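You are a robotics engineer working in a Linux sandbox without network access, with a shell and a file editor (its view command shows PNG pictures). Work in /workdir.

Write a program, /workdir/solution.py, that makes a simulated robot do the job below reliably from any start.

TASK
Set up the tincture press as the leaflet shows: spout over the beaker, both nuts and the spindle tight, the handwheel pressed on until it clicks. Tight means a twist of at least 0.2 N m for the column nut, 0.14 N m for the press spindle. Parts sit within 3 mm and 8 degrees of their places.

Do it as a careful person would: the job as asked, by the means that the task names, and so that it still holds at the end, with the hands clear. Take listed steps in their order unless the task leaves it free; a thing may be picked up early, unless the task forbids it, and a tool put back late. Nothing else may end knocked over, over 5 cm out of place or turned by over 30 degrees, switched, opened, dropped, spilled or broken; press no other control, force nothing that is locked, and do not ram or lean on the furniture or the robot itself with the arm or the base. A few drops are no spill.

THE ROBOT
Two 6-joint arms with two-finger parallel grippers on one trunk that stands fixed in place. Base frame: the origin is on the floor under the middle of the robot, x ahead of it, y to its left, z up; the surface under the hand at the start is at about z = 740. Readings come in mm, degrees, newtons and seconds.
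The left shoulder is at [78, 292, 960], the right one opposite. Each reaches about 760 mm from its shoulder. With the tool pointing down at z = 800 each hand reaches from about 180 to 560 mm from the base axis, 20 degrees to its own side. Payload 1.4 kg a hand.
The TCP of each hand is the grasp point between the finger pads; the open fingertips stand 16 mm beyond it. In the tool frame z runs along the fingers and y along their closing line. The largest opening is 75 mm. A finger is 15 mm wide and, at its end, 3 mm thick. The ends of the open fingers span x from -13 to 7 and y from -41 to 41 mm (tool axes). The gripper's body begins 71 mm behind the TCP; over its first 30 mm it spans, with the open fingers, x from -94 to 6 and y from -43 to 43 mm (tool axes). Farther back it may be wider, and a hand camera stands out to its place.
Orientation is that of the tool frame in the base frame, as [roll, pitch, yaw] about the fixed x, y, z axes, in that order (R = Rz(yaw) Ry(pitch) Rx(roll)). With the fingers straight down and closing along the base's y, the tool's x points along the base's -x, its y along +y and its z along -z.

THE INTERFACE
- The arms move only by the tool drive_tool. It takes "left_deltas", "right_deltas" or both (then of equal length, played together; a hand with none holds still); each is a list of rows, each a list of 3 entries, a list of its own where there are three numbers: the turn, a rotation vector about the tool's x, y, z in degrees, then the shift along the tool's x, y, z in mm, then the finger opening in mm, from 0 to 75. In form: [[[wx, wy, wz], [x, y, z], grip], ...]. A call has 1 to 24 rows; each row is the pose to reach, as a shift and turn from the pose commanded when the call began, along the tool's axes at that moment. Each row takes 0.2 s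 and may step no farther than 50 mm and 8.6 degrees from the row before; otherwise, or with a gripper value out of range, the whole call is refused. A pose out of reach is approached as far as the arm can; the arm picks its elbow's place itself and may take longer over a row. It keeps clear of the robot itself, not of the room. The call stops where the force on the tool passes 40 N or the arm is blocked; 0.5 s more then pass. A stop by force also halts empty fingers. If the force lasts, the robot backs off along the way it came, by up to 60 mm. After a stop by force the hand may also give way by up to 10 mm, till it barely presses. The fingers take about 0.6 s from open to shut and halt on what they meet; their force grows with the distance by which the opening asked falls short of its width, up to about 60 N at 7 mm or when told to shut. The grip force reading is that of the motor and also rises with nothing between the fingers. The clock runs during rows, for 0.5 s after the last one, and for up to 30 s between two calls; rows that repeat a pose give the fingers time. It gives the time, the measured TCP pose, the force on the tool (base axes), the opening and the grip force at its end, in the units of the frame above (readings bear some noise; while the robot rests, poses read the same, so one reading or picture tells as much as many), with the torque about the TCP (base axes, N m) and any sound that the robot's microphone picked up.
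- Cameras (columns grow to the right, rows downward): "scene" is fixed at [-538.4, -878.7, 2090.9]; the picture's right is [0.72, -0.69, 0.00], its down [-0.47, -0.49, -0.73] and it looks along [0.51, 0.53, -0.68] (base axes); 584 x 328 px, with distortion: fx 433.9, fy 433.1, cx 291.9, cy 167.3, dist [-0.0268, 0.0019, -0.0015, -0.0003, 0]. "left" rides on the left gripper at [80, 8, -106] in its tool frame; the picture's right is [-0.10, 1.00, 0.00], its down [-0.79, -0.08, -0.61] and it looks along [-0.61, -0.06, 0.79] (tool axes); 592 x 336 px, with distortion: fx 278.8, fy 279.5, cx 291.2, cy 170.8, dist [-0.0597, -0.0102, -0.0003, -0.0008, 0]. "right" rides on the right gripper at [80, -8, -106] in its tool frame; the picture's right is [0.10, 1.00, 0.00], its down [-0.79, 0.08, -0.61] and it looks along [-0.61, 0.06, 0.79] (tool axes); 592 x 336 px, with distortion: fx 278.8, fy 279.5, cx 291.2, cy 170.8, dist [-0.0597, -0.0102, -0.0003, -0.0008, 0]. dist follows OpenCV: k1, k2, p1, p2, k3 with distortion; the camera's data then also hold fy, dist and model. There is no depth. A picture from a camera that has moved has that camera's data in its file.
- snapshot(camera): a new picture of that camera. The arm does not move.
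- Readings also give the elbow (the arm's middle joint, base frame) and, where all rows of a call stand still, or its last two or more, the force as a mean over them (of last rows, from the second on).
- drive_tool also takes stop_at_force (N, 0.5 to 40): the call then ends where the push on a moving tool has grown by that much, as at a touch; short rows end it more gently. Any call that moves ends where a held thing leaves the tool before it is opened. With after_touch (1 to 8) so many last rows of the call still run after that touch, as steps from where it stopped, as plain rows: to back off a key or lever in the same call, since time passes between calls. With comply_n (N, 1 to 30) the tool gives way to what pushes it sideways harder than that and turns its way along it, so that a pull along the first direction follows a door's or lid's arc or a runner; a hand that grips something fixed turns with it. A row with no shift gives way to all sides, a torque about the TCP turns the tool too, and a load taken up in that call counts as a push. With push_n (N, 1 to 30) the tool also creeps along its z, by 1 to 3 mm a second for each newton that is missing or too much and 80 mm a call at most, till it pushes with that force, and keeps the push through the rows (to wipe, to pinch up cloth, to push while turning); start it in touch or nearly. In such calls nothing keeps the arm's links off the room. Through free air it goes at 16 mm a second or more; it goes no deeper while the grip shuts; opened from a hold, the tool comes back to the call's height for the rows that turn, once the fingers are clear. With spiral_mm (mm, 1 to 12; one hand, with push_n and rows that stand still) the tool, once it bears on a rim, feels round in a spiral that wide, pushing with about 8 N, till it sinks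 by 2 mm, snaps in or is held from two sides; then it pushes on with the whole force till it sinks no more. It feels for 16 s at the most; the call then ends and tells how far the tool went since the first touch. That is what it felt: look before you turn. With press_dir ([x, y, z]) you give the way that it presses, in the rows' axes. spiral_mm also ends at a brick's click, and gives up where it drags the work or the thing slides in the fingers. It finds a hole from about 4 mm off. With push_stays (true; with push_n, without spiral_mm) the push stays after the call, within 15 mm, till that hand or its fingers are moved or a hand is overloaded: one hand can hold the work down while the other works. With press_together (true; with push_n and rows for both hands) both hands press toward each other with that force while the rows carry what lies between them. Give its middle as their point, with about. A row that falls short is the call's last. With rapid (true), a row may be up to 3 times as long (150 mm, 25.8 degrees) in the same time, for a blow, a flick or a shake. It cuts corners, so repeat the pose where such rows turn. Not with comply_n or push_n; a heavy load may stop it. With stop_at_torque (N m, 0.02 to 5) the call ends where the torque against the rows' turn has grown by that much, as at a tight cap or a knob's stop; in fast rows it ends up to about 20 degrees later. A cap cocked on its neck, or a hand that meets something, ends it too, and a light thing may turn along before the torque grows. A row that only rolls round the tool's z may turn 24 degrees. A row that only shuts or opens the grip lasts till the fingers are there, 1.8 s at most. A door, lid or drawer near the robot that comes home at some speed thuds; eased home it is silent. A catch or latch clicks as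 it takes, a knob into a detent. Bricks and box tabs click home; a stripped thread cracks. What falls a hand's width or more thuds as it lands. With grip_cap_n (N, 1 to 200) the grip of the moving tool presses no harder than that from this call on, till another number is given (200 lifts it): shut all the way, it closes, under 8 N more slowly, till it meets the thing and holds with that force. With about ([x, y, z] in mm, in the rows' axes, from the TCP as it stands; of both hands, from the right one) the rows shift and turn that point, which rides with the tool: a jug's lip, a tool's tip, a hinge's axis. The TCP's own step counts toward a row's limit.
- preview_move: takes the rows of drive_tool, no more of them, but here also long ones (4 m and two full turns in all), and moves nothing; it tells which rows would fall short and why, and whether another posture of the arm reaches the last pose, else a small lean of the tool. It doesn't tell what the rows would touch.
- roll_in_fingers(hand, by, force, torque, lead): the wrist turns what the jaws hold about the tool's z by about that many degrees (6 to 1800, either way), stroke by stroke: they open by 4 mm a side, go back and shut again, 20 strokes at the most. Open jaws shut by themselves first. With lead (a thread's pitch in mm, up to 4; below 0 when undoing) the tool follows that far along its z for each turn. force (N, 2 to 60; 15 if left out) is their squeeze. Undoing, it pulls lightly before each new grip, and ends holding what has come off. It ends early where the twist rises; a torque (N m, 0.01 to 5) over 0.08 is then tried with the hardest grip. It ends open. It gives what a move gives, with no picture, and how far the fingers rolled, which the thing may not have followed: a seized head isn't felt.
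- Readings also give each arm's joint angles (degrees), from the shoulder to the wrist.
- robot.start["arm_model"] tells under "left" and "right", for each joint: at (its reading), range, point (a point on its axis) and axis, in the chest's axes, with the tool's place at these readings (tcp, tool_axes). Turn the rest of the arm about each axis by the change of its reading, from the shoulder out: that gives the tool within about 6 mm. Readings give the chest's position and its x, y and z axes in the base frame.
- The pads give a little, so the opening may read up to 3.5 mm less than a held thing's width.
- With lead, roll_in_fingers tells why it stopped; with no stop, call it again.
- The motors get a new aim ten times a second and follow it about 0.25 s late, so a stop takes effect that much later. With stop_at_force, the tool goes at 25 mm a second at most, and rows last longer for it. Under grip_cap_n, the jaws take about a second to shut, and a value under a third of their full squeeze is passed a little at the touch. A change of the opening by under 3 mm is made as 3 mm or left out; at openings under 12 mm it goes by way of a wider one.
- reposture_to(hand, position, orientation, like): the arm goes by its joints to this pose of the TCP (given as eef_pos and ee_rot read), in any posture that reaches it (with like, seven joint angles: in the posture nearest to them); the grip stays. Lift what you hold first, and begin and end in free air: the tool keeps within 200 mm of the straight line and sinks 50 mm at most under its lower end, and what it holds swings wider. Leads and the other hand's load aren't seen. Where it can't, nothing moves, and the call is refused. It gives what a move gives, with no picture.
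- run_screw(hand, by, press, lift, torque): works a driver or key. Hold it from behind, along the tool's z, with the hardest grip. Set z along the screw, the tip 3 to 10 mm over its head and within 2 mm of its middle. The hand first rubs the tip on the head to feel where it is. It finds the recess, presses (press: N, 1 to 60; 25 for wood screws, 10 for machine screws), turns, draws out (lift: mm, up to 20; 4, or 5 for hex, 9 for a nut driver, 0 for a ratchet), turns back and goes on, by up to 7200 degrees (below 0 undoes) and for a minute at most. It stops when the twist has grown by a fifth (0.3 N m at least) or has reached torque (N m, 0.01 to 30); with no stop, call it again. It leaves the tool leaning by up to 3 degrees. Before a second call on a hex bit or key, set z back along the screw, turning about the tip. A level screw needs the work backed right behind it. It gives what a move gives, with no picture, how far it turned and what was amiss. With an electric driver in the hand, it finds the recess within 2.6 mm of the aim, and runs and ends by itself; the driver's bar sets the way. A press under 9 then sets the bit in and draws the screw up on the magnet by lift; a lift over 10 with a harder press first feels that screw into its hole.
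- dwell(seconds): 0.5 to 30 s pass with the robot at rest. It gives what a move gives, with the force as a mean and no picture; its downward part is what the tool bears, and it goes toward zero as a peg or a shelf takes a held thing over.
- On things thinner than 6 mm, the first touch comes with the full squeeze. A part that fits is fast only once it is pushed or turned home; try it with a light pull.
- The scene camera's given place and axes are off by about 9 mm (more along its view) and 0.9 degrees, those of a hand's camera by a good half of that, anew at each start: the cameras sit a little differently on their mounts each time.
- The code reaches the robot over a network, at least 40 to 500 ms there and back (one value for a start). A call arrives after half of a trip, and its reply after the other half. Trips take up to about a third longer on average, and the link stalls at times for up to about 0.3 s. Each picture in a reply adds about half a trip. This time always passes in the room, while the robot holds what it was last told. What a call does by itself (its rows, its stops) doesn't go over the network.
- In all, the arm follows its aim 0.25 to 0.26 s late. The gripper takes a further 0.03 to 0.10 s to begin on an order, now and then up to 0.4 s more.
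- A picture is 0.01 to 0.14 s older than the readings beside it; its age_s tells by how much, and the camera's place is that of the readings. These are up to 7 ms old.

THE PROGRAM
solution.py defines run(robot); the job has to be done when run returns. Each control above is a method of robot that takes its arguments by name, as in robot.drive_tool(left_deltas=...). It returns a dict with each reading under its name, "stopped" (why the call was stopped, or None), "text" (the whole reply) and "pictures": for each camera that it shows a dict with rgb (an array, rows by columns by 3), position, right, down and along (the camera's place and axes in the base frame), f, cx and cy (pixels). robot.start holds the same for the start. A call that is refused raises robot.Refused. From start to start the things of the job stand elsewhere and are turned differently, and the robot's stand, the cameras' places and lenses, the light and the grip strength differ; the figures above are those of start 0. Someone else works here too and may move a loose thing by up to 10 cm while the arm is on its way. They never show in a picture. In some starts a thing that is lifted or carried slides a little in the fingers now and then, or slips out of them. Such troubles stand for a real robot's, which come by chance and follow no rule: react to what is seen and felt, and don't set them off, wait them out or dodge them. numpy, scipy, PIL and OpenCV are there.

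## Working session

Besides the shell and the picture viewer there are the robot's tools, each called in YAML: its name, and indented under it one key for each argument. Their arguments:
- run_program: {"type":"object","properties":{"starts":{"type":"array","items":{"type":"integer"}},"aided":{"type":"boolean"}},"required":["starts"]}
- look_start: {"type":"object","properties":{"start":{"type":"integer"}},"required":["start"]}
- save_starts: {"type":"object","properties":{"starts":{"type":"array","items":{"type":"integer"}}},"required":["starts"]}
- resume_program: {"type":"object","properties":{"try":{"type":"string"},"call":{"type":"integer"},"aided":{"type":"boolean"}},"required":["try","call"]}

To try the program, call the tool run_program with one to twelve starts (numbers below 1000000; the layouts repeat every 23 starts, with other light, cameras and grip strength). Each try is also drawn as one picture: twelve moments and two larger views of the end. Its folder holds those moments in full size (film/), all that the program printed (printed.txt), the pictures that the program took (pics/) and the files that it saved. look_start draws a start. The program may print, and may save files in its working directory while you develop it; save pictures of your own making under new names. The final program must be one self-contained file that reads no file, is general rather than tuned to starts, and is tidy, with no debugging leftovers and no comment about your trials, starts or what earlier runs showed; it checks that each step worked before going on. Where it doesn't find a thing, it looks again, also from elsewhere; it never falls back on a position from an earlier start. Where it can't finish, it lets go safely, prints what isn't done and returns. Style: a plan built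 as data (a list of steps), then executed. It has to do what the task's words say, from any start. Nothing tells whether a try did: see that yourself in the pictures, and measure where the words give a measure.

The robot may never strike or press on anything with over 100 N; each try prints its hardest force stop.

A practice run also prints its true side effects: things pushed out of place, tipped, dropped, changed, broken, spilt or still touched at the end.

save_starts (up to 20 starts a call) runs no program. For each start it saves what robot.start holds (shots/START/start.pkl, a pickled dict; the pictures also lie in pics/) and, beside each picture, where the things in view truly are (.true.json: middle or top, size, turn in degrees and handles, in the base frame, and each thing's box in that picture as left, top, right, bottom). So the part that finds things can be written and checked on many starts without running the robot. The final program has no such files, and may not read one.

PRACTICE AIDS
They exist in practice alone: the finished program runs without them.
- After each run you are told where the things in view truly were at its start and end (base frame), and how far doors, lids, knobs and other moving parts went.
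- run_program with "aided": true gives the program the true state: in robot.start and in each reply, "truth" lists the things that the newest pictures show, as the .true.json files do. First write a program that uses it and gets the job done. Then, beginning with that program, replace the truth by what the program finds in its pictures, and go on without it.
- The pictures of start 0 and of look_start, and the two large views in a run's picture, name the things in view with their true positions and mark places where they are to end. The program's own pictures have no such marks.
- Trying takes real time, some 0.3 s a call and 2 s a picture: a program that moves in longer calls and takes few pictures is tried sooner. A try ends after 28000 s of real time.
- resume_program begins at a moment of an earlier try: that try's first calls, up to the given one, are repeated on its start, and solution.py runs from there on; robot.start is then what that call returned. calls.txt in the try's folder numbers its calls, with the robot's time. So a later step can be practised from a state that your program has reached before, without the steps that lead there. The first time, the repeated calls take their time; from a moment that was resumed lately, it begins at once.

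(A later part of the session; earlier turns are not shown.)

View /workdir/runs/003_start1/pics/000_scene.png

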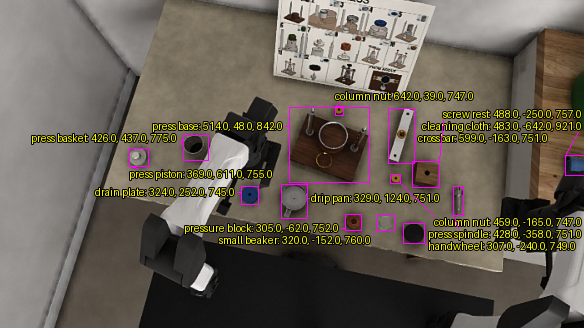

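```bash
cd /workdir; grep -h -o '{"name": "leaflet[^}]*}' shots/*/pics/*.true.json | head; grep -h -o '"name": "[^"]*"' shots/*/pics/*.true.json | sort | uniq -c
mkdir -p dev; cat > dev/lib0.py <<'E'
import numpy as np, time, pickle
from scipy.spatial.transform import Rotation as Rot
def rpy(a): return Rot.from_euler('xyz',a,degrees=True).as_matrix()
def rv(v): return Rot.from_rotvec(np.asarray(v,float),degrees=True).as_matrix()
def torv(R): return Rot.from_matrix(R).as_rotvec(degrees=True)
DOWN=np.diag([-1.,1,-1])
def Rz(a): return rv([0,0,a])
def Ry(a): return rv([0,a,0])
def Rx(a): return rv([a,0,0])
class Arm:
    def __init__(s,robot,h):
        s.r=robot;s.h=h;s.last=robot.start
        s.p=s.pos().copy();s.R=s.rot();s.g=robot.start[h+'_opening']
        s.g=min(75,s.g)
    def pos(s): return np.array(s.last[s.h+'_eef_pos'])
    def rot(s): return rpy(s.last[s.h+'_ee_rot'])
    def go(s,p=None,R=None,g=None,step=40,astep=8,hold=0,**kw):
        p=s.p if p is None else np.array(p,float);R=s.R if R is None else R
        if g is not None: s.g=g
        while True:
            d=s.R.T@(p-s.p);w=torv(s.R.T@R)
            n=max(1,int(np.ceil(max(np.linalg.norm(d)/step,np.linalg.norm(w)/astep))))
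            m=min(n,24-hold)
            rows=[[(w*(i+1)/n).tolist(),(d*(i+1)/n).tolist(),s.g] for i in range(m)]
            rows+= [rows[-1]]*hold
            s.last=s.r.drive_tool(**{s.h+'_deltas':rows},**kw)
            s.p=s.p+s.R@d*m/n;s.R=s.R@rv(w*m/n)
            if s.last['stopped']:
                print('STOP',s.last['stopped']);s.p=s.pos();s.R=s.rot();break
            if m==n:break
        return s.last
    def rep(s,tag=''):
        print(tag,s.h,'t',s.last['time_s'],'cmd',s.p.round(1),'err',(s.pos()-s.p).round(1),'rerr',torv(s.rot()@s.R.T).round(1),'F',s.last[s.h+'_ft_force'],'q',s.last[s.h+'_joint angles'],'open',s.last[s.h+'_opening'])
E
cat > dev/e1.py <<'E'
def run(robot):
    print([k for k in robot.start]); print(robot.start.get('truth'))
    L=Arm(robot,'left')
    r=L.go([400,200,1080],DOWN); L.rep(); print(r['text']); print(list(r['pictures']))
    for z,pit,x in ((1080,-50,640),(1000,-50,620)):
      for y in (120,0,-100):
        L.go([x,y,z],Rz(-10)@Ry(pit)@DOWN); L.rep()
        r=robot.snapshot(camera='left')
    print(r['text']); print(r.get('truth'))
E
cat dev/lib0.py dev/e1.py > solution.py
```

```text
{"name": "leaflet", "centre": [751.0, -132.0, 873.0], "size": [420.0, 193.0, 265.0], "yaw": -94.0, "tilt": 0, "foot_top_z": [740.0, 1005.0], "box": [50, 257, 311, 447]}
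{"name": "leaflet", "centre": [751.0, -132.0, 873.0], "size": [420.0, 193.0, 265.0], "yaw": -94.0, "tilt": 0, "foot_top_z": [740.0, 1005.0], "box": [153, 218, 444, 427]}
{"name": "leaflet", "centre": [751.0, -132.0, 873.0], "size": [420.0, 193.0, 265.0], "yaw": -94.0, "tilt": 0, "foot_top_z": [740.0, 1005.0], "box": [104, 9, 259, 166]}
     36 "name": "cleaning cloth"
    156 "name": "column nut"
     78 "name": "crossbar"
     78 "name": "drain plate"
     78 "name": "drip pan"
     78 "name": "handwheel"
     78 "name": "herb bundle"
      3 "name": "leaflet"
     78 "name": "press base"
     78 "name": "press basket"
     78 "name": "press piston"
     78 "name": "press spindle"
     78 "name": "pressure block"
     75 "name": "screw rest"
     78 "name": "small beaker"
      3 "name": "sponge"
      9 "name": "watering can"
```

run_program:
  starts: [1]
  aided: true

```text
start 1: the program ran to its end; ended at 11 s after 13 calls; force stops 0; side effects: none; picture: runs/004_start1/film.png
truly, at the start (base frame, mm): press base middle [514.0, 48.0, 842.0], turned -100.0 degrees; small beaker middle [320.0, -152.0, 760.0], turned -14.0 degrees; drip pan middle [329.0, 124.0, 751.0], turned -101.0 degrees; drain plate middle [324.0, 252.0, 745.0], turned 129.0 degrees; press basket middle [426.0, 437.0, 775.0], turned -54.0 degrees; herb bundle middle [424.0, 261.0, 764.0], turned -23.0 degrees; press piston middle [369.0, 611.0, 755.0], turned -89.0 degrees; pressure block middle [305.0, -62.0, 752.0], turned 167.0 degrees; crossbar middle [599.0, -163.0, 751.0], turned -8.0 degrees; column nut middle [459.0, -165.0, 747.0], turned -91.0 degrees; column nut middle [642.0, 39.0, 747.0], turned -104.0 degrees; press spindle middle [428.0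, -358.0, 751.0], turned -172.0 degrees; handwheel middle [307.0, -240.0, 749.0], turned 160.0 degrees; cleaning cloth middle [483.0, -642.0, 921.0], its own corners [[413.0, -564.0, 913.0], [409.0, -574.0, 919.0], [394.0, -582.0, 922.0], [418.0, -563.0, 929.0]], 27% lying open; screw rest middle [488.0, -250.0, 757.0], turned -90.0 degrees
truly, at the end (base frame, mm): press base middle [516.0, 47.0, 842.0], turned -100.0 degrees; small beaker middle [320.0, -152.0, 760.0], turned -14.0 degrees; drip pan middle [329.0, 124.0, 751.0], turned -101.0 degrees; drain plate middle [324.0, 252.0, 745.0], turned 129.0 degrees; press basket middle [426.0, 437.0, 775.0], turned -54.0 degrees; herb bundle middle [424.0, 261.0, 764.0], turned -23.0 degrees; press piston middle [369.0, 611.0, 755.0], turned -89.0 degrees; pressure block middle [305.0, -62.0, 752.0], turned 167.0 degrees; crossbar middle [599.0, -163.0, 751.0], turned -8.0 degrees; column nut middle [459.0, -165.0, 747.0], turned -91.0 degrees; column nut middle [642.0, 39.0, 747.0], turned -104.0 degrees; press spindle middle [428.0, -358.0, 751.0], turned -172.0 degrees; handwheel middle [307.0, -240.0, 749.0], turned 160.0 degrees; leaflet middle [820.0, 58.0, 873.0], turned -89.0 degrees; cleaning cloth middle [483.0, -642.0, 921.0], its own corners [[413.0, -564.0, 913.0], [409.0, -574.0, 919.0], [394.0, -582.0, 922.0], [418.0, -563.0, 929.0]], 27% lying open; screw rest middle [488.0, -250.0, 757.0], turned -90.0 degrees
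5.9] open 74.9
taken
[{'name': 'press base', 'centre': [516.0, 47.0, 842.0], 'size': [200.0, 156.0, 205.0], 'yaw': -100.0, 'tilt': 0, 'foot_top_z': [740.0, 945.0]}, {'name': 'small beaker', 'centre': [320.0, -152.0, 760.0], 'size': [40.0, 40.0, 40.0], 'yaw': -14.0, 'tilt': 0, 'foot_top_z': [740.0, 780.0]}, {'name': 'drip pan', 'centre': [329.0, 124.0, 751.0], 'size': [76.0, 100.0, 22.0], 'yaw': -101.0, 'tilt': 0, 'foot_top_z': [740.0, 762.0], 'handles': [[292.0, 131.0, 751.0]]}, {'name': 'drain plate', 'centre': [324.0, 252.0, 745.0], 'size': [53.0, 53.0, 10.0], 'yaw': 129.0, 'tilt': 0, 'foot_top_z': [740.0, 750.0]}, {'name': 'press basket', 'centre': [426.0, 437.0, 775.0], 'size': [58.0, 58.0, 70.0], 'yaw': -54.0, 'tilt': 0, 'foot_top_z': [740.0, 810.0]}, {'name': 'herb bundle', 'centre': [424.0, 261.0, 764.0], 'size': [48.0, 49.0, 48.0], 'yaw': -23.0, 'tilt': 0, 'foot_top_z': [740.0, 788.0]}, {'name': 'press piston', 'centre': [369.0, 611.0, 755.0], 'size': [53.0, 53.0, 30.0], 'yaw': -89.0, 'tilt': 0, 'foot_top_z': [740.0, 769.0]}, {'name': 'pressure block', 'centre': [305.0, -62.0, 752.0], 'size': [44.0, 44.0, 24.0], 'yaw': 167.0, 'tilt': 0, 'foot_top_z': [740.0, 764.0]}, {'name': 'crossbar', 'centre': [599.0, -163.0, 751.0], 'size': [176.0, 30.0, 22.0], 'yaw': -8.0, 'tilt': 0, 'foot_top_z': [740.0, 762.0]}, {'name': 'column nut', 'centre': [459.0, -165.0, 747.0], 'size': [28.0, 28.0, 14.0], 'yaw': -91.0, 'tilt': 0, 'foot_top_z': [740.0, 754.0]}, {'name': 'column nut', 'centre': [642.0, 39.0, 747.0], 'size': [28.0, 28.0, 14.0], 'yaw': -104.0, 'tilt': 0, 'foot_top_z': [740.0, 754.0]}, {'name': 'press spindle', 'centre': [428.0, -358.0, 751.0], 'size': [26.0, 26.0, 85.0], 'yaw': -172.0, 'tilt': 83, 'foot_top_z': [733.0, 768.0]}, {'name': 'handwheel', 'centre': [307.0, -240.0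, 749.0], 'size': [58.0, 58.0, 18.0], 'yaw': 160.0, 'tilt': 0, 'foot_top_z': [740.0, 758.0]}, {'name': 'leaflet', 'centre': [820.0, 58.0, 873.0], 'size': [420.0, 193.0, 265.0], 'yaw': -89.0, 'tilt': 0, 'foot_top_z': [740.0, 1005.0]}, {'name': 'cleaning cloth', 'centre': [483.0, -642.0, 921.0], 'corners': [[562.0, -568.0, 918.0], [394.0, -582.0, 922.0], [411.0, -715.0, 937.0], [554.0, -716.0, 914.0]], 'top_z': 945.0, 'own_corners': [[413.0, -564.0, 913.0], [409.0, -574.0, 919.0], [394.0, -582.0, 922.0], [418.0, -563.0, 929.0]], 'lies_open': 0.27}, {'name': 'screw rest', 'centre': [488.0, -250.0, 757.0], 'size': [64.0, 64.0, 34.0], 'yaw': -90.0, 'tilt': 0, 'foot_top_z': [740.0, 774.0]}]
```

```bash
cd /workdir; ls -R runs/004_start1 | head -50; cat runs/004_start1/calls.txt | cut -c1-200; cut -c1-400 runs/004_start1/printed.txt
```

```text
runs/004_start1:
calls.txt
film
film.png
pics
printed.txt
solution.py

runs/004_start1/film:
00_0s.png
01_0s.png
02_6s.png
03_6s.png
04_6s.png
05_6s.png
06_11s.png
07_11s.png
08_11s.png
09_11s.png
10_11s.png
11_11s.png

runs/004_start1/pics:
000_left.json
000_left.png
000_right.json
000_right.png
000_scene.json
000_scene.png
003_left.json
003_left.png
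005_left.json
005_left.png
008_left.json
008_left.png
010_left.json
010_left.png
012_left.json
012_left.png
015_left.json
015_left.png
1 1.0 s drive_tool
2 3.0 s drive_tool
3 3.1 s snapshot
4 4.6 s drive_tool
5 4.8 s snapshot
6 5.9 s drive_tool
7 6.0 s snapshot
8 7.9 s drive_tool
9 8.1 s snapshot
10 9.5 s drive_tool
11 9.7 s snapshot
12 11.0 s drive_tool
13 11.1 s snapshot
['stopped', 'text', 'time_s', 'left_eef_pos', 'left_ee_rot', 'left_ft_force', 'left_torque', 'left_opening', 'left_grasp_force', 'left_joint angles', 'left_elbow', 'right_eef_pos', 'right_ee_rot', 'right_ft_force', 'right_torque', 'right_opening', 'right_grasp_force', 'right_joint angles', 'right_elbow', 'chest position', 'chest axes', 'truth', 'pictures', 'arm_model']
[{'name': 'press base', 'centre': [514.0, 48.0, 842.0], 'size': [200.0, 156.0, 205.0], 'yaw': -100.0, 'tilt': 0, 'foot_top_z': [740.0, 945.0]}, {'name': 'small beaker', 'centre': [320.0, -152.0, 760.0], 'size': [40.0, 40.0, 40.0], 'yaw': -14.0, 'tilt': 0, 'foot_top_z': [740.0, 780.0]}, {'name': 'drip pan', 'centre': [329.0, 124.0, 751.0], 'size': [76.0, 100.0, 22.0], 'yaw': -101.0, 'tilt': 0, 'foo
 left t 1.0 cmd [ 400.  200. 1080.] err [-37.6  20.7 -57.5] rerr [-0.2 -2.4 -0.7] F [-4.6, 1.2, -3.0] q [13.1, 17.3, 0.0, 74.5, 85.8, 90.4, 12.5] open 74.9
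time_s: 1.0
left_eef_pos: [362.4, 220.7, 1022.5]
left_ee_rot: [-179.8, 2.4, 179.3]
left_ft_force: [-4.6, 1.2, -3.0]
left_torque: [-0.01, -0.04, -0.06]
left_opening: 74.9
left_grasp_force: 0.1
left_joint angles: [13.1, 17.3, 0.0, 74.5, 85.8, 90.4, 12.5]
left_elbow: [155.9, 278.1, 1212.2]
left hand out of reach, approached as far as the arm can: row 2 (row 2: joint 4 at its end (1 is at the shoulder); short by 7.0 mm and 0.0 degrees)
right_eef_pos: [290.4, -414.2, 971.5]
right_ee_rot: [-180.0, -1.1, 179.5]
right_ft_force: [1.3, -0.2, 1.3]
right_torque: [0.02, 0.01, -0.02]
right_opening: 74.9
right_grasp_force: 0.1
right_joint angles: [-22.5, 6.4, 0.0, 99.9, 74.7, 90.4, -22.0]
right_elbow: [105.9, -319.0, 1222.0]
left joints allow a turn about the tool's z of: [140.0, -110.0]
chest position: [-0.1, 0.0, 960.3]
chest axes: [[1.0, 0.0, 0.0], [0.0, 1.0, 0.0], [0.0, 0.0, 1.0]]
[]
 left t 3.0 cmd [ 640.  120. 1080.] err [-55.4  23.9 -57.7] rerr [-0.5  1.4  0.2] F [-0.9, 0.8, 2.5] q [17.8, 28.4, 0.0, 70.4, 32.8, 95.5, 5.8] open 74.9
 left t 4.6 cmd [ 640.   -0. 1080.] err [-46.8  18.2 -52.4] rerr [-0.5 -1.4 -1.5] F [-7.9, 5.6, -3.7] q [31.1, 44.3, 0.0, 44.7, 41.1, 105.0, 12.6] open 74.9
 left t 5.9 cmd [ 640. -100. 1080.] err [-45.1  81.3 -55.3] rerr [-0.7 -1.5 -1.3] F [-5.0, 3.4, -1.2] q [34.4, 57.4, 0.0, 21.0, 52.4, 107.6, 15.1] open 74.9
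 left t 7.9 cmd [ 620.  120. 1000.] err [-53.4  90.4 -75.3] rerr [0.9 2.8 1.7] F [6.1, -0.5, -0.8] q [10.5, 24.4, 0.0, 97.7, 10.8, 92.0, 1.2] open 74.9
 left t 9.5 cmd [ 620.   -0. 1000.] err [-48.9  80.1 -53.1] rerr [-0.5 -1.4 -2. ] F [-6.4, 2.2, -2.1] q [25.7, 30.2, 0.0, 86.5, 12.7, 100.6, 8.8] open 74.9
 left t 11.0 cmd [ 620. -100. 1000.] err [-48.6  77.8 -48.2] rerr [-1.2 -1.9 -2. ] F [-7.0, 5.4, -2.1] q [36.1, 42.8, 0.0, 64.9, 22.6, 108.3, 15.9] open 74.9
taken
[{'name': 'press base', 'centre': [516.0, 47.0, 842.0], 'size': [200.0, 156.0, 205.0], 'yaw': -100.0, 'tilt': 0, 'foot_top_z': [740.0, 945.0]}, {'name': 'small beaker', 'centre': [320.0, -152.0, 760.0], 'size': [40.0, 40.0, 40.0], 'yaw': -14.0, 'tilt': 0, 'foot_top_z': [740.0, 780.0]}, {'name': 'drip pan', 'centre': [329.0, 124.0, 751.0], 'size': [76.0, 100.0, 22.0], 'yaw': -101.0, 'tilt': 0, 'foo
```

View /workdir/runs/004_start1/film.png

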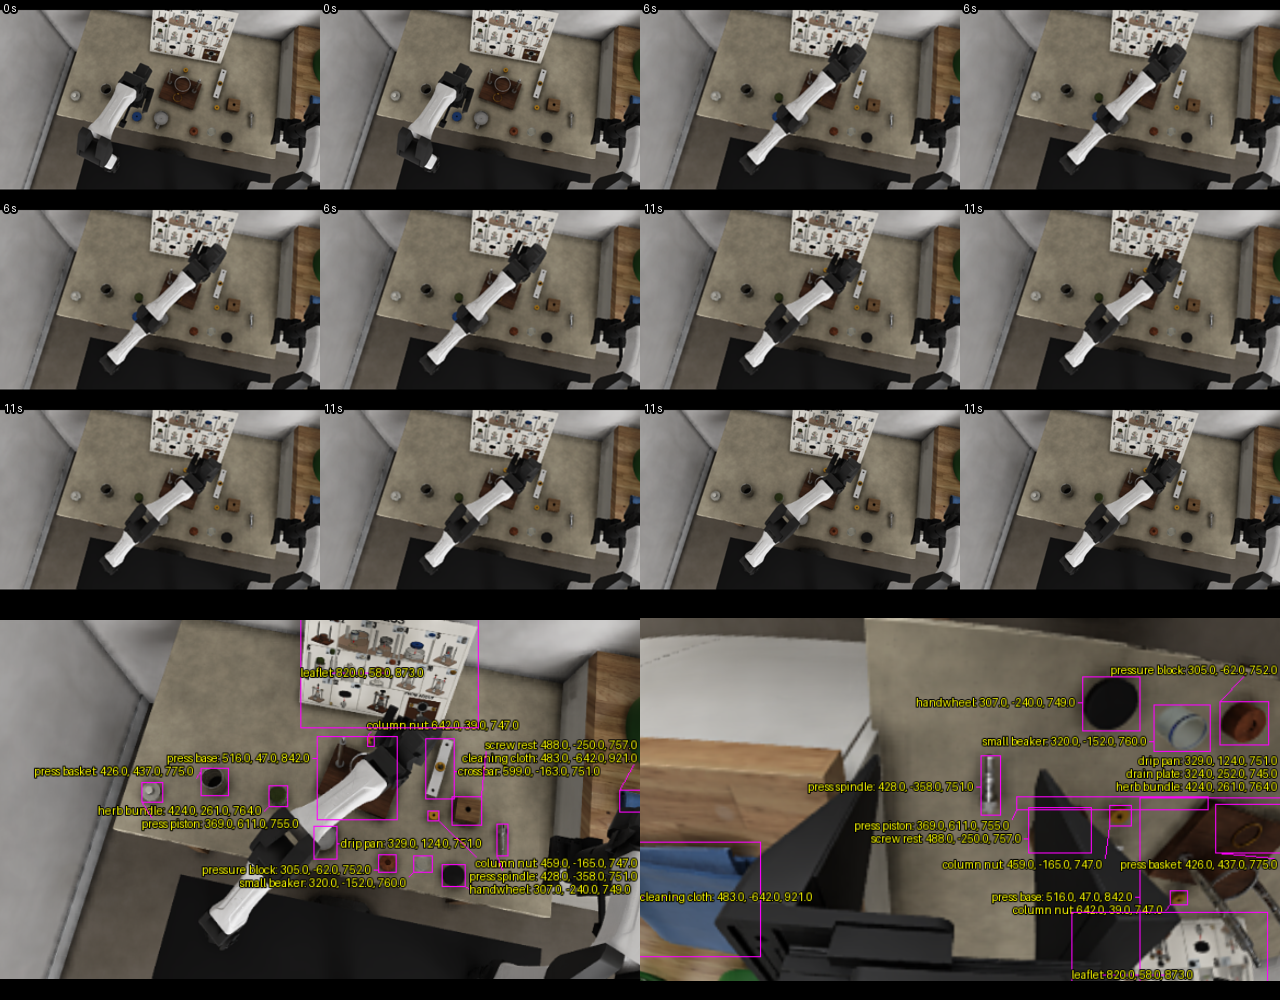

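```bash
cd /workdir; python3 -c "
from PIL import Image
W=Image.new('RGB',(592*3,336*2))
for i,n in enumerate(['003','005','008','010','012','015']): W.paste(Image.open(f'runs/004_start1/pics/{n}_left.png').rotate(180),((i%3)*592,(i//3)*336))
W.save('tmp/a.png')
"
```

```text
(no output)
```

View /workdir/tmp/a.png

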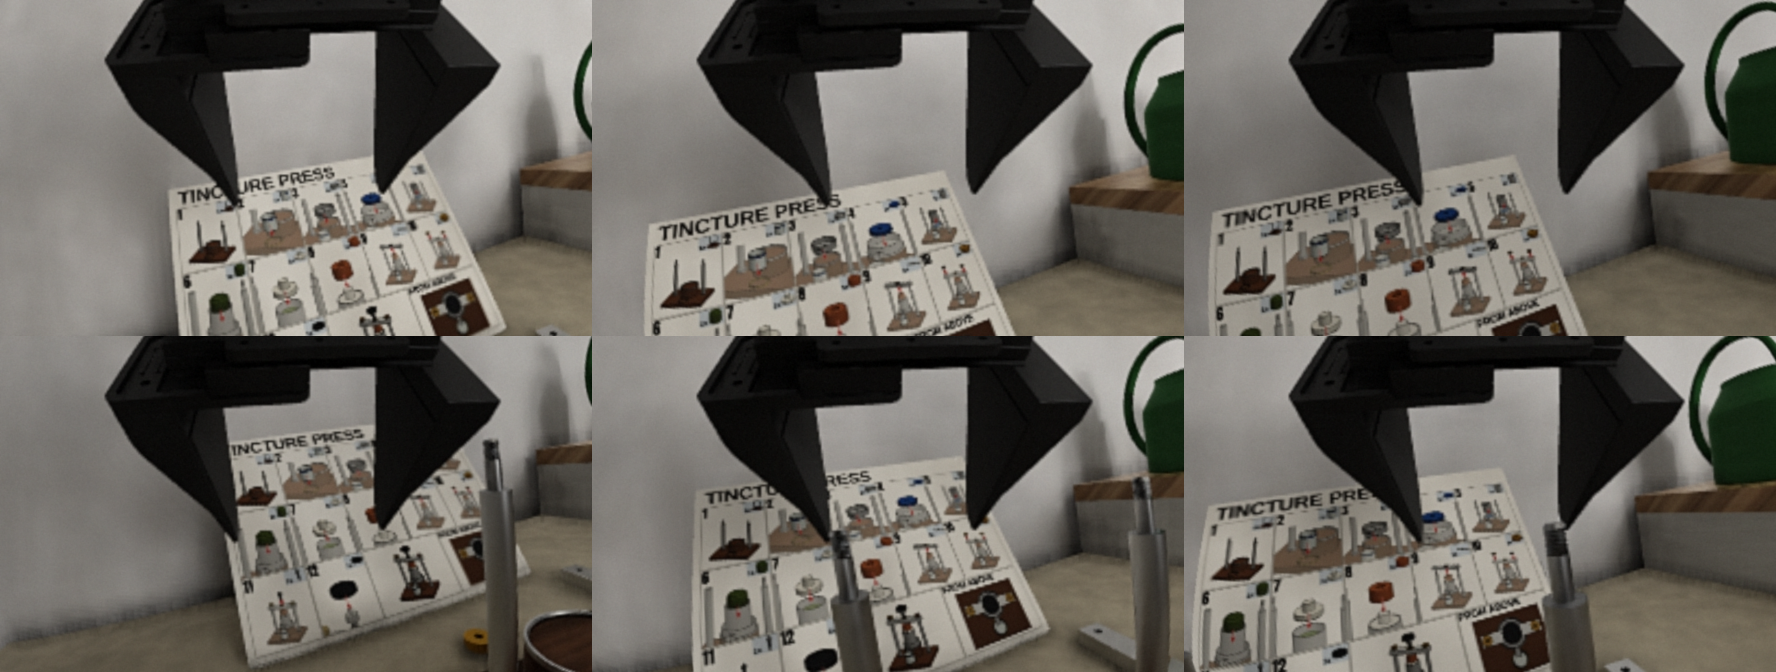

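```bash
cd /workdir; cat > dev/kin0.py <<'E'
import numpy as np,pickle
from scipy.spatial.transform import Rotation as Rot
def rv(v): return Rot.from_rotvec(np.asarray(v,float),degrees=True).as_matrix()
for s in (0,1,5,7):
  d=pickle.load(open(f'shots/{s}/start.pkl','rb'))
  for h in ('left','right'):
    m=d['arm_model'][h]
    idx=[0,1,3,4,5,6]
    P=np.array(m['point'])[idx];A=np.array(m['axis'])[idx];q=np.array(m['at'])[idx]
    tcp=np.array(m['tcp']);T=np.array(m['tool_axes']).T
    # bring to q=(0,0,90,90,90,0)
    q0=np.array([0,0,90,90,90,0.])
    for i in range(5,-1,-1):
        R=rv(A[i]/np.linalg.norm(A[i])*(q0[i]-q[i]))
        for j in range(i+1,6):
            P[j]=P[i]+R@(P[j]-P[i]);A[j]=R@A[j]
        tcp=P[i]+R@(tcp-P[i]);T=R@T
    np.set_printoptions(suppress=True,precision=2,linewidth=200)
    print(s,h,P.tolist().__repr__()[:0],P.round(1).tolist(),A.round(2).tolist(),tcp,T.round(3).tolist(),d['chest position'])
E
python3 dev/kin0.py
```

```text
0 left  [[60.0, 300.0, -40.9], [80.0, 300.0, 0.0], [80.0, 300.0, 264.0], [325.0, 300.0, 324.0], [364.5, 300.0, 250.0], [325.0, 299.9, 214.7]] [[0.0, 0.0, -1.0], [0.0, 1.0, 0.0], [0.0, 1.0, 0.0], [0.0, 1.0, -0.0], [1.0, -0.0, -0.0], [0.0, 0.0, 1.0]] [281.   299.99  83.74] [[-1.0, 0.0, -0.0], [0.0, 1.0, -0.0], [0.0, -0.0, -1.0]] [0.1, -0.0, 960.0]
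0 right  [[60.0, -300.0, -40.9], [80.0, -299.9, 0.0], [80.0, -300.0, 264.0], [325.0, -299.9, 324.0], [364.5, -300.0, 250.0], [325.0, -300.0, 214.7]] [[0.0, 0.0, 1.0], [-0.0, 1.0, 0.0], [-0.0, 1.0, 0.0], [-0.0, 1.0, -0.0], [-1.0, -0.0, -0.0], [-0.0, -0.0, -1.0]] [ 280.94 -299.96   83.73] [[-1.0, -0.0, -0.0], [-0.0, 1.0, -0.0], [-0.0, -0.0, -1.0]] [0.1, -0.0, 960.0]
1 left  [[60.0, 300.0, -40.9], [80.0, 300.0, 0.0], [80.0, 300.0, 264.0], [325.0, 300.0, 324.0], [364.5, 300.0, 250.0], [325.0, 299.9, 214.7]] [[0.0, 0.0, -1.0], [0.0, 1.0, 0.0], [0.0, 1.0, 0.0], [0.0, 1.0, 0.0], [1.0, -0.0, -0.0], [0.0, 0.0, 1.0]] [280.95 300.02  83.69] [[-1.0, 0.0, -0.0], [-0.0, 1.0, -0.0], [-0.0, 0.0, -1.0]] [-0.1, 0.0, 960.3]
1 right  [[60.0, -300.0, -40.9], [80.0, -300.0, 0.0], [80.0, -299.9, 264.0], [325.0, -300.0, 324.0], [364.5, -300.0, 249.9], [325.0, -300.0, 214.6]] [[0.0, 0.0, 1.0], [-0.0, 1.0, 0.0], [-0.0, 1.0, -0.0], [-0.0, 1.0, 0.0], [-1.0, 0.0, 0.0], [-0.0, -0.0, -1.0]] [ 281.01 -300.05   83.71] [[-1.0, 0.0, -0.0], [0.0, 1.0, -0.0], [0.0, -0.0, -1.0]] [-0.1, 0.0, 960.3]
5 left  [[60.0, 300.0, -40.9], [80.0, 300.0, 0.0], [79.9, 300.0, 264.0], [325.0, 299.9, 324.0], [364.5, 300.0, 250.0], [325.0, 300.0, 214.7]] [[0.0, 0.0, -1.0], [0.0, 1.0, 0.0], [0.0, 1.0, -0.0], [0.0, 1.0, -0.0], [1.0, -0.0, 0.0], [-0.0, 0.0, 1.0]] [281.03 299.95  83.72] [[-1.0, 0.0, 0.0], [0.0, 1.0, -0.0], [-0.0, -0.0, -1.0]] [0.2, 0.1, 960.1]
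5 right  [[60.0, -300.0, -40.9], [80.0, -300.0, -0.0], [80.1, -300.0, 264.0], [325.0, -300.0, 324.0], [364.5, -300.0, 250.0], [325.0, -300.0, 214.7]] [[0.0, 0.0, 1.0], [0.0, 1.0, 0.0], [0.0, 1.0, -0.0], [0.0, 1.0, -0.0], [-1.0, 0.0, -0.0], [0.0, 0.0, -1.0]] [ 281.02 -299.94   83.68] [[-1.0, 0.0, 0.0], [0.0, 1.0, 0.0], [-0.0, 0.0, -1.0]] [0.2, 0.1, 960.1]
7 left  [[60.0, 300.0, -40.9], [79.9, 300.0, 0.0], [80.0, 300.0, 264.0], [325.0, 300.0, 324.1], [364.5, 300.0, 250.0], [324.9, 300.0, 214.8]] [[0.0, 0.0, -1.0], [-0.0, 1.0, 0.0], [-0.0, 1.0, -0.0], [-0.0, 1.0, 0.0], [1.0, 0.0, 0.0], [-0.0, -0.0, 1.0]] [280.96 299.94  83.76] [[-1.0, 0.0, 0.0], [0.0, 1.0, 0.0], [-0.0, 0.0, -1.0]] [0.1, 0.2, 960.1]
7 right  [[60.0, -300.0, -40.9], [80.0, -300.0, 0.0], [80.0, -300.0, 264.0], [325.0, -300.0, 324.0], [364.5, -300.0, 250.0], [325.0, -300.0, 214.7]] [[0.0, 0.0, 1.0], [0.0, 1.0, 0.0], [0.0, 1.0, 0.0], [0.0, 1.0, -0.0], [-1.0, 0.0, 0.0], [-0.0, 0.0, -1.0]] [ 280.96 -299.95   83.69] [[-1.0, 0.0, -0.0], [0.0, 1.0, 0.0], [0.0, 0.0, -1.0]] [0.1, 0.2, 960.1]
```

```bash
cd /workdir; cat > dev/lib0.py <<'E'
import numpy as np, time, pickle
from scipy.spatial.transform import Rotation as Rot
np.set_printoptions(suppress=True,precision=1,linewidth=200)
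def rpy(a): return Rot.from_euler('xyz',a,degrees=True).as_matrix()
def rv(v): return Rot.from_rotvec(np.asarray(v,float),degrees=True).as_matrix()
def torv(R): return Rot.from_matrix(R).as_rotvec(degrees=True)
DOWN=np.diag([-1.,1,-1])
def Rz(a): return rv([0,0,a])
def Ry(a): return rv([0,a,0])
def Rx(a): return rv([a,0,0])
SIDE={'left':1,'right':-1}
LO=np.array([-148,-88,2,-88,2,-118.]);HI=np.array([173,118,175,88,178,118.])
def fk(h,q):
    s=SIDE[h];A=Rz(-s*q[0]);p=np.array([60,300.*s,960])+A@[20,0,0]
    A2=A@Ry(q[1]);p=p+A2@[0,0,264]
    A3=A2@Ry(q[2]-90);p=p+A3@[245,0,60]
    A4=A3@Ry(q[3]-90);p=p+A4@[0,0,-74]
    R=A4@Rx(s*(q[4]-90))@Rz(s*q[5])@DOWN
    return p+R@[44,0,166.3],R
def ik(h,p,R):
    s=SIDE[h];W=np.asarray(p,float)-R@[44,0,166.3]-[60,300.*s,960]
    a=np.degrees(np.arctan2(W[1],W[0]));M=Rz(-a)@R@DOWN
    ph,be,ga=Rot.from_matrix(M).as_euler('YXZ',degrees=True)
    r=np.hypot(W[0],W[1])-20+74*np.sin(np.radians(ph));z=W[2]+74*np.cos(np.radians(ph))
    l1,l2=264,np.hypot(245,60);d=np.hypot(r,z)
    c=(d*d-l1*l1-l2*l2)/(2*l1*l2)
    if c>1: return None
    e=np.arccos(c);q2=np.degrees(np.arctan2(r,z)-np.arctan2(l2*np.sin(e),l1+l2*np.cos(e)))
    q3=np.degrees(e)+13.76
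    return np.array([-s*a,q2,q3,ph+180-q2-q3,90+s*be,s*ga])
def margin(h,p,R):
    q=ik(h,p,R)
    if q is None: return -99
    return min((q-LO).min(),(HI-q).min(),q[2]-20)
def az(h,p): return np.degrees(np.arctan2(p[1]-300*SIDE[h],p[0]-60))
CAM={'left':np.array([80,8,-106.]),'right':np.array([80,-8,-106.])}
class Arm:
    def __init__(s,robot,h):
        s.r=robot;s.h=h;s.last=robot.start
        s.p=s.pos().copy();s.R=s.rot();s.g=robot.start[h+'_opening']
        s.g=min(75,s.g);s.log=[]
    def pos(s): return np.array(s.last[s.h+'_eef_pos'])
    def rot(s): return rpy(s.last[s.h+'_ee_rot'])
    def q(s): return np.array(s.last[s.h+'_joint angles'])[[0,1,3,4,5,6]]
    def go(s,p=None,R=None,g=None,step=40,astep=8,hold=0,**kw):
        p=s.p if p is None else np.array(p,float);R=s.R if R is None else R
        if g is not None: s.g=g
        for t in np.linspace(0.1,1,10):
            m=margin(s.h,s.p+(p-s.p)*t,s.R@rv(torv(s.R.T@R)*t))
            if m<0.5:
                print('UNREACHABLE',s.h,p,t,ik(s.h,p,R));return None
        while True:
            d=s.R.T@(p-s.p);w=torv(s.R.T@R)
            n=max(1,int(np.ceil(max(np.linalg.norm(d)/step,np.linalg.norm(w)/astep))))
            m=min(n,24-hold)
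            rows=[[(w*(i+1)/n).tolist(),(d*(i+1)/n).tolist(),s.g] for i in range(m)]
            rows+= [rows[-1]]*hold
            s.last=s.r.drive_tool(**{s.h+'_deltas':rows},**kw)
            s.p=s.p+s.R@d*m/n;s.R=s.R@rv(w*m/n)
            if 'out of reach' in s.last['text']: print('REACH',[l for l in s.last['text'].split('\n') if 'reach' in l])
            if s.last['stopped']:
                print('STOP',s.last['stopped']);s.p=s.pos();s.R=s.rot();break
            if m==n:break
        return s.last
    def rep(s,tag=''):
        print(tag,s.h[0],'t',s.last['time_s'],'cmd',s.p.round(1),'err',(s.pos()-s.p).round(1),'rerr',torv(s.rot()@s.R.T).round(1),'F',s.last[s.h+'_ft_force'],'q',s.q(),'open',s.last[s.h+'_opening'])
    def snap(s,tag='',cam=None):
        r=s.r.snapshot(camera=cam or s.h)
        LOG.append(dict(tag=tag,hand=s.h,cam=cam or s.h,cmd=(s.p.copy(),s.R.copy()),read={k:v for k,v in s.last.items() if k not in('pictures','text')},pic=r['pictures'][cam or s.h],truth=r.get('truth')))
        return r['pictures'][cam or s.h]
LOG=[]
def dump(n='log.pkl'): pickle.dump(LOG,open(n,'wb'))
E
cat > tmp/t.py <<'E'
exec(open('dev/lib0.py').read())
for s in (0,1,5):
    d=pickle.load(open(f'shots/{s}/start.pkl','rb'))
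    for h in SIDE:
        q=np.array(d[h+'_joint angles'])[[0,1,3,4,5,6]]
        p,R=fk(h,q);print(p-d[h+'_eef_pos'],torv(R@rpy(d[h+'_ee_rot']).T),ik(h,p,R)-q)
print('max/min radial reach by z and pitch')
for z in (750,800,850,900,940,970,1000,1030,1060,1100):
    o=[]
    for pit in (0,10,20,30,45,60,75,90):
        rs=[r for r in range(100,900,5) if margin('left',[60+r,300,z],Ry(-pit)@DOWN)>2]
        o.append(f'{pit}:{rs[0]}-{rs[-1]}' if rs else f'{pit}:-')
    print(z,*o)
E
python3 tmp/t.py
```

```text
[-0.1 -0.3 -0.3] [ 0.   0.1 -0. ] [-0.  0. -0.  0.  0. -0.]
[-0.2 -0.  -0.3] [-0.   0.1  0.1] [ 0.  0. -0.  0. -0.  0.]
[ 0.1 -0.1  0. ] [-0.  -0.1 -0.1] [ 0. -0. -0.  0.  0.  0.]
[-0.3 -0.2  0.2] [ 0.  -0.  -0.1] [ 0.  0. -0.  0.  0.  0.]
[-0.1  0.   0.1] [-0.   0.   0.1] [ 0.  0. -0.  0.  0.  0.]
[-0.1 -0.2 -0.1] [ 0. -0.  0.] [ 0.  0. -0.  0. -0.  0.]
max/min radial reach by z and pitch
750 0:100-490 10:110-530 20:150-570 30:195-615 45:255-670 60:335-715 75:475-740 90:595-745
800 0:100-480 10:100-525 20:110-565 30:165-610 45:245-670 60:300-720 75:430-750 90:575-760
850 0:100-470 10:100-515 20:100-555 30:100-600 45:185-665 60:290-715 75:350-755 90:540-770
900 0:100-445 10:100-495 20:100-540 30:100-585 45:120-650 60:185-710 75:325-750 90:480-770
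940 0:100-415 10:100-480 20:100-525 30:100-570 45:100-640 60:165-700 75:285-745 90:355-770
970 0:100-385 10:100-455 20:100-510 30:100-555 45:100-625 60:150-690 75:215-740 90:340-770
1000 0:110-335 10:100-425 20:100-490 30:100-540 45:100-610 60:125-680 75:200-730 90:305-765
1030 0:- 10:125-385 20:100-465 30:100-520 45:100-595 60:125-665 75:180-725 90:235-760
1060 0:- 10:205-305 20:130-430 30:100-495 45:100-575 60:125-650 75:150-710 90:220-750
1100 0:- 10:- 20:215-345 30:135-455 45:100-540 60:125-625 75:150-690 90:190-740<string>:28: RuntimeWarning: invalid value encountered in arccos
```

```bash
cd /workdir; cat > dev/e1.py <<'E'
def run(robot):
    A={h:Arm(robot,h) for h in SIDE}
    a=A['right']
    a.go([350,-380,1020],Ry(-30)@DOWN)
    a.go([550,-330,1050],Ry(-50)@DOWN)
    a.snap()
    lf=[t for t in LOG[-1]['truth'] if t['name']=='leaflet'][0];print(lf)
    c=np.array(lf['centre']);Y=Rz(lf['yaw']+90)
    n=Y@[-0.81,0,0.59];up=Y@[0.59,0,0.81];left=Y@[0,1,0]
    R=Y@Ry(-54)@DOWN
    for h,us in (('right',(-160,-80,0)),('left',(160,80))):
        a=A[h]
        if h=='left':
            a.go([350,300,1020],Ry(-30)@DOWN);a.go([550,200,1050],Ry(-50)@DOWN)
        for u in us:
            for v in (110,30,-50):
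                for dist in (45,60,80,100,120):
                    p=c+n*dist+up*v+left*u
                    if margin(h,p,R)>3: break
                a.go(p,R);a.rep();a.snap()
        a.go(a.p+[-100,0,200]);a.go([450,330*SIDE[h],1050],Ry(-40)@DOWN)
    dump()
E
cat dev/lib0.py dev/e1.py > solution.py
```

```text
(no output)
```

run_program:
  starts: [11]
  aided: true

```text
start 11: the program ran to its end; ended at 32 s after 30 calls; force stops 0; side effects: none; picture: runs/005_start11/film.png
truly, at the start (base frame, mm): press base middle [408.0, -182.0, 842.0], turned 89.0 degrees; small beaker middle [343.0, -454.0, 760.0], turned -3.0 degrees; drip pan middle [582.0, 44.0, 751.0], turned -99.0 degrees; drain plate middle [413.0, 131.0, 745.0], turned 91.0 degrees; press basket middle [409.0, 241.0, 775.0], turned -102.0 degrees; herb bundle middle [505.0, 148.0, 764.0], turned -7.0 degrees; press piston middle [694.0, 183.0, 755.0], turned 78.0 degrees; pressure block middle [489.0, -8.0, 752.0], turned -180.0 degrees; crossbar middle [540.0, -347.0, 751.0], turned 104.0 degrees; column nut middle [575.0, -206.0, 747.0], turned 123.0 degrees; column nut middle [287.0, -152.0, 747.0], turned 85.0 degrees; press spindle middle [710.0, -406.0, 751.0], turned 59.0 degrees; handwheel middle [448.0, -606.0, 749.0], turned -143.0 degrees; screw rest middle [488.0, -500.0, 757.0], turned -90.0 degrees
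truly, at the end (base frame, mm): press base middle [408.0, -182.0, 842.0], turned 89.0 degrees; small beaker middle [343.0, -454.0, 760.0], turned -3.0 degrees; drip pan middle [582.0, 44.0, 751.0], turned -99.0 degrees; drain plate middle [413.0, 131.0, 745.0], turned 91.0 degrees; press basket middle [409.0, 241.0, 775.0], turned -102.0 degrees; herb bundle middle [505.0, 148.0, 764.0], turned -7.0 degrees; press piston middle [694.0, 183.0, 755.0], turned 78.0 degrees; pressure block middle [489.0, -8.0, 752.0], turned -180.0 degrees; crossbar middle [540.0, -347.0, 751.0], turned 104.0 degrees; column nut middle [575.0, -206.0, 747.0], turned 123.0 degrees; column nut middle [287.0, -152.0, 747.0], turned 85.0 degrees; press spindle middle [710.0, -406.0, 751.0], turned 59.0 degrees; handwheel middle [448.0, -606.0, 749.0], turned -143.0 degrees; screw rest middle [488.0, -500.0, 757.0], turned -90.0 degrees
2.5 85.9 -3.7] open 75.0
 r t 6.2 cmd [ 736.6 -249.2  923.8] err [ 8.5  2.2 13.4] rerr [ 0.3 -2.6  1.3] F [-6.4, -0.9, -1.7] q [ 6.1 68.1 24.6 31.1 98.7  6.4] open 75.0
 r t 7.9 cmd [ 689.7 -244.2  859. ] err [-11.6  -2.  -30.3] rerr [-0.7  5.3  0.7] F [9.6, 0.6, -3.1] q [  7.1  55.   69.9   7.1 100.    7.3] open 75.0
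UNREACHABLE right [ 731.5 -168.2 1032.9] 0.7000000000000001 None
 r t 7.9 cmd [ 689.7 -244.2  859. ] err [-11.6  -2.  -30.3] rerr [-0.7  5.3  0.7] F [9.6, 0.6, -3.1] q [  7.1  55.   69.9   7.1 100.    7.3] open 75.0
 r t 10.2 cmd [ 700.7 -164.9  956.3] err [12.7  5.1 36.4] rerr [ 1.6 -5.7  1.2] F [-10.1, -3.4, -0.2] q [ 15.3  57.2  34.9  29.7 106.1  12.1] open 75.0
 r t 12.0 cmd [ 698.  -164.7  859. ] err [-2.2 -0.1  8.6] rerr [-0.3  0.8  0.8] F [1.6, -0.1, 1.8] q [ 15.4  58.1  57.3  13.3 106.6  12.4] open 75.0
UNREACHABLE right [ 739.9  -88.6 1032.9] 0.4 None
 r t 12.0 cmd [ 698.  -164.7  859. ] err [-2.2 -0.1  8.6] rerr [-0.3  0.8  0.8] F [1.6, -0.1, 1.8] q [ 15.4  58.1  57.3  13.3 106.6  12.4] open 75.0
UNREACHABLE right [692.9 -83.7 968.1] 0.8 None
 r t 12.0 cmd [ 698.  -164.7  859. ] err [-2.2 -0.1  8.6] rerr [-0.3  0.8  0.8] F [1.6, -0.1, 1.8] q [ 15.4  58.1  57.3  13.3 106.6  12.4] open 75.0
 r t 14.4 cmd [706.4 -85.1 859. ] err [ 6.  15.  19.9] rerr [ 1.7 -3.3  2.5] F [-7.5, -2.0, 0.3] q [ 23.4  73.   28.2  24.4 111.4  16.9] open 75.0
UNREACHABLE left [ 756.6   70.5 1032.9] 0.6 None
 l t 22.9 cmd [ 550.  200. 1050.] err [-4.7  2.2 -4.1] rerr [ 0.1  1.4 -0.6] F [-5.3, 1.9, -0.9] q [ 14.   16.6  81.3  34.2 100.2   8.9] open 75.0
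UNREACHABLE left [709.7  75.4 968.1] 0.9 None
 l t 22.9 cmd [ 550.  200. 1050.] err [-4.7  2.2 -4.1] rerr [ 0.1  1.4 -0.6] F [-5.3, 1.9, -0.9] q [ 14.   16.6  81.3  34.2 100.2   8.9] open 75.0
 l t 25.8 cmd [711.1  75.3 867.9] err [ 2.7 -1.3  8.9] rerr [-1.  -1.4 -0.3] F [-9.5, 3.2, -0.4] q [ 21.3  71.1  31.7  22.5 101.9   9.3] open 75.0
UNREACHABLE left [ 748.2   -9.1 1032.9] 0.1 None
 l t 25.8 cmd [711.1  75.3 867.9] err [ 2.7 -1.3  8.9] rerr [-1.  -1.4 -0.3] F [-9.5, 3.2, -0.4] q [ 21.3  71.1  31.7  22.5 101.9   9.3] open 75.0
UNREACHABLE left [701.3  -4.1 968.1] 0.1 None
 l t 25.8 cmd [711.1  75.3 867.9] err [ 2.7 -1.3  8.9] rerr [-1.  -1.4 -0.3] F [-9.5, 3.2, -0.4] q [ 21.3  71.1  31.7  22.5 101.9   9.3] open 75.0
 l t 28.3 cmd [670.5  -0.9 891.5] err [ 1.6 -6.3  3. ] rerr [-0.9 -1.  -1.8] F [-4.5, 2.3, -0.7] q [ 30.   71.2  27.   28.8 107.6  13.7] open 75.0
UNREACHABLE left [ 570.5   -0.9 1091.5] 0.9 None
```

```bash
cd /workdir; ls runs/005_start11/ runs/005_start11/pics | tr '\n' ' '; head -8 runs/005_start11/printed.txt; cat > dev/sheet.py <<'E'
import sys,glob
from PIL import Image,ImageDraw
def sheet(files,out,cols=3,scale=1,rot=True,crop=None):
    ims=[]
    for f in files:
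        im=Image.open(f).convert('RGB') if isinstance(f,str) else Image.fromarray(f)
        if rot: im=im.rotate(180)
        if crop: im=im.crop(crop)
        im=im.resize((int(im.width*scale),int(im.height*scale)),Image.LANCZOS)
        if isinstance(f,str): ImageDraw.Draw(im).text((3,3),f.split('/')[-1],fill=(255,0,255))
        ims.append(im)
    w=max(i.width for i in ims);h=max(i.height for i in ims)
    W=Image.new('RGB',(w*cols,h*((len(ims)+cols-1)//cols)))
    for i,im in enumerate(ims): W.paste(im,((i%cols)*w,(i//cols)*h))
    W.save(out)
if __name__=='__main__':
    sheet(sys.argv[3:],'tmp/a.png',int(sys.argv[1]),float(sys.argv[2]))
E
python3 dev/sheet.py 3 1 $(ls runs/005_start11/pics/*.png | grep -v 000_)
```

```text
runs/005_start11/: calls.txt film film.png log.pkl pics printed.txt solution.py  runs/005_start11/pics: 000_left.json 000_left.png 000_right.json 000_right.png 000_scene.json 000_scene.png 003_right.json 003_right.png 004_right.json 004_right.png 007_right.json 007_right.png 009_right.json 009_right.png 010_right.json 010_right.png 012_right.json 012_right.png 015_right.json 015_right.png 016_right.json 016_right.png 017_right.json 017_right.png 019_right.json 019_right.png 025_left.json 025_left.png 026_left.json 026_left.png 029_left.json 029_left.png 030_left.json 030_left.png 031_left.json 031_left.png 033_left.json 033_left.png {'name': 'leaflet', 'centre': [772.0, -92.0, 873.0], 'size': [420.0, 193.0, 265.0], 'yaw': -96.0, 'tilt': 0, 'foot_top_z': [740.0, 1005.0]}
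UNREACHABLE right [ 723.2 -247.7 1032.9] 0.9 None
 r t 3.4 cmd [ 550. -330. 1050.] err [-11.2   0.7  -6.8] rerr [-0.   1.8  0.9] F [-5.2, -0.1, -3.2] q [-4.6 12.9 86.5 32.5 85.9 -3.7] open 75.0
 r t 6.2 cmd [ 736.6 -249.2  923.8] err [ 8.5  2.2 13.4] rerr [ 0.3 -2.6  1.3] F [-6.4, -0.9, -1.7] q [ 6.1 68.1 24.6 31.1 98.7  6.4] open 75.0
 r t 7.9 cmd [ 689.7 -244.2  859. ] err [-11.6  -2.  -30.3] rerr [-0.7  5.3  0.7] F [9.6, 0.6, -3.1] q [  7.1  55.   69.9   7.1 100.    7.3] open 75.0
UNREACHABLE right [ 731.5 -168.2 1032.9] 0.7000000000000001 None
 r t 7.9 cmd [ 689.7 -244.2  859. ] err [-11.6  -2.  -30.3] rerr [-0.7  5.3  0.7] F [9.6, 0.6, -3.1] q [  7.1  55.   69.9   7.1 100.    7.3] open 75.0
 r t 10.2 cmd [ 700.7 -164.9  956.3] err [12.7  5.1 36.4] rerr [ 1.6 -5.7  1.2] F [-10.1, -3.4, -0.2] q [ 15.3  57.2  34.9  29.7 106.1  12.1] open 75.0
```

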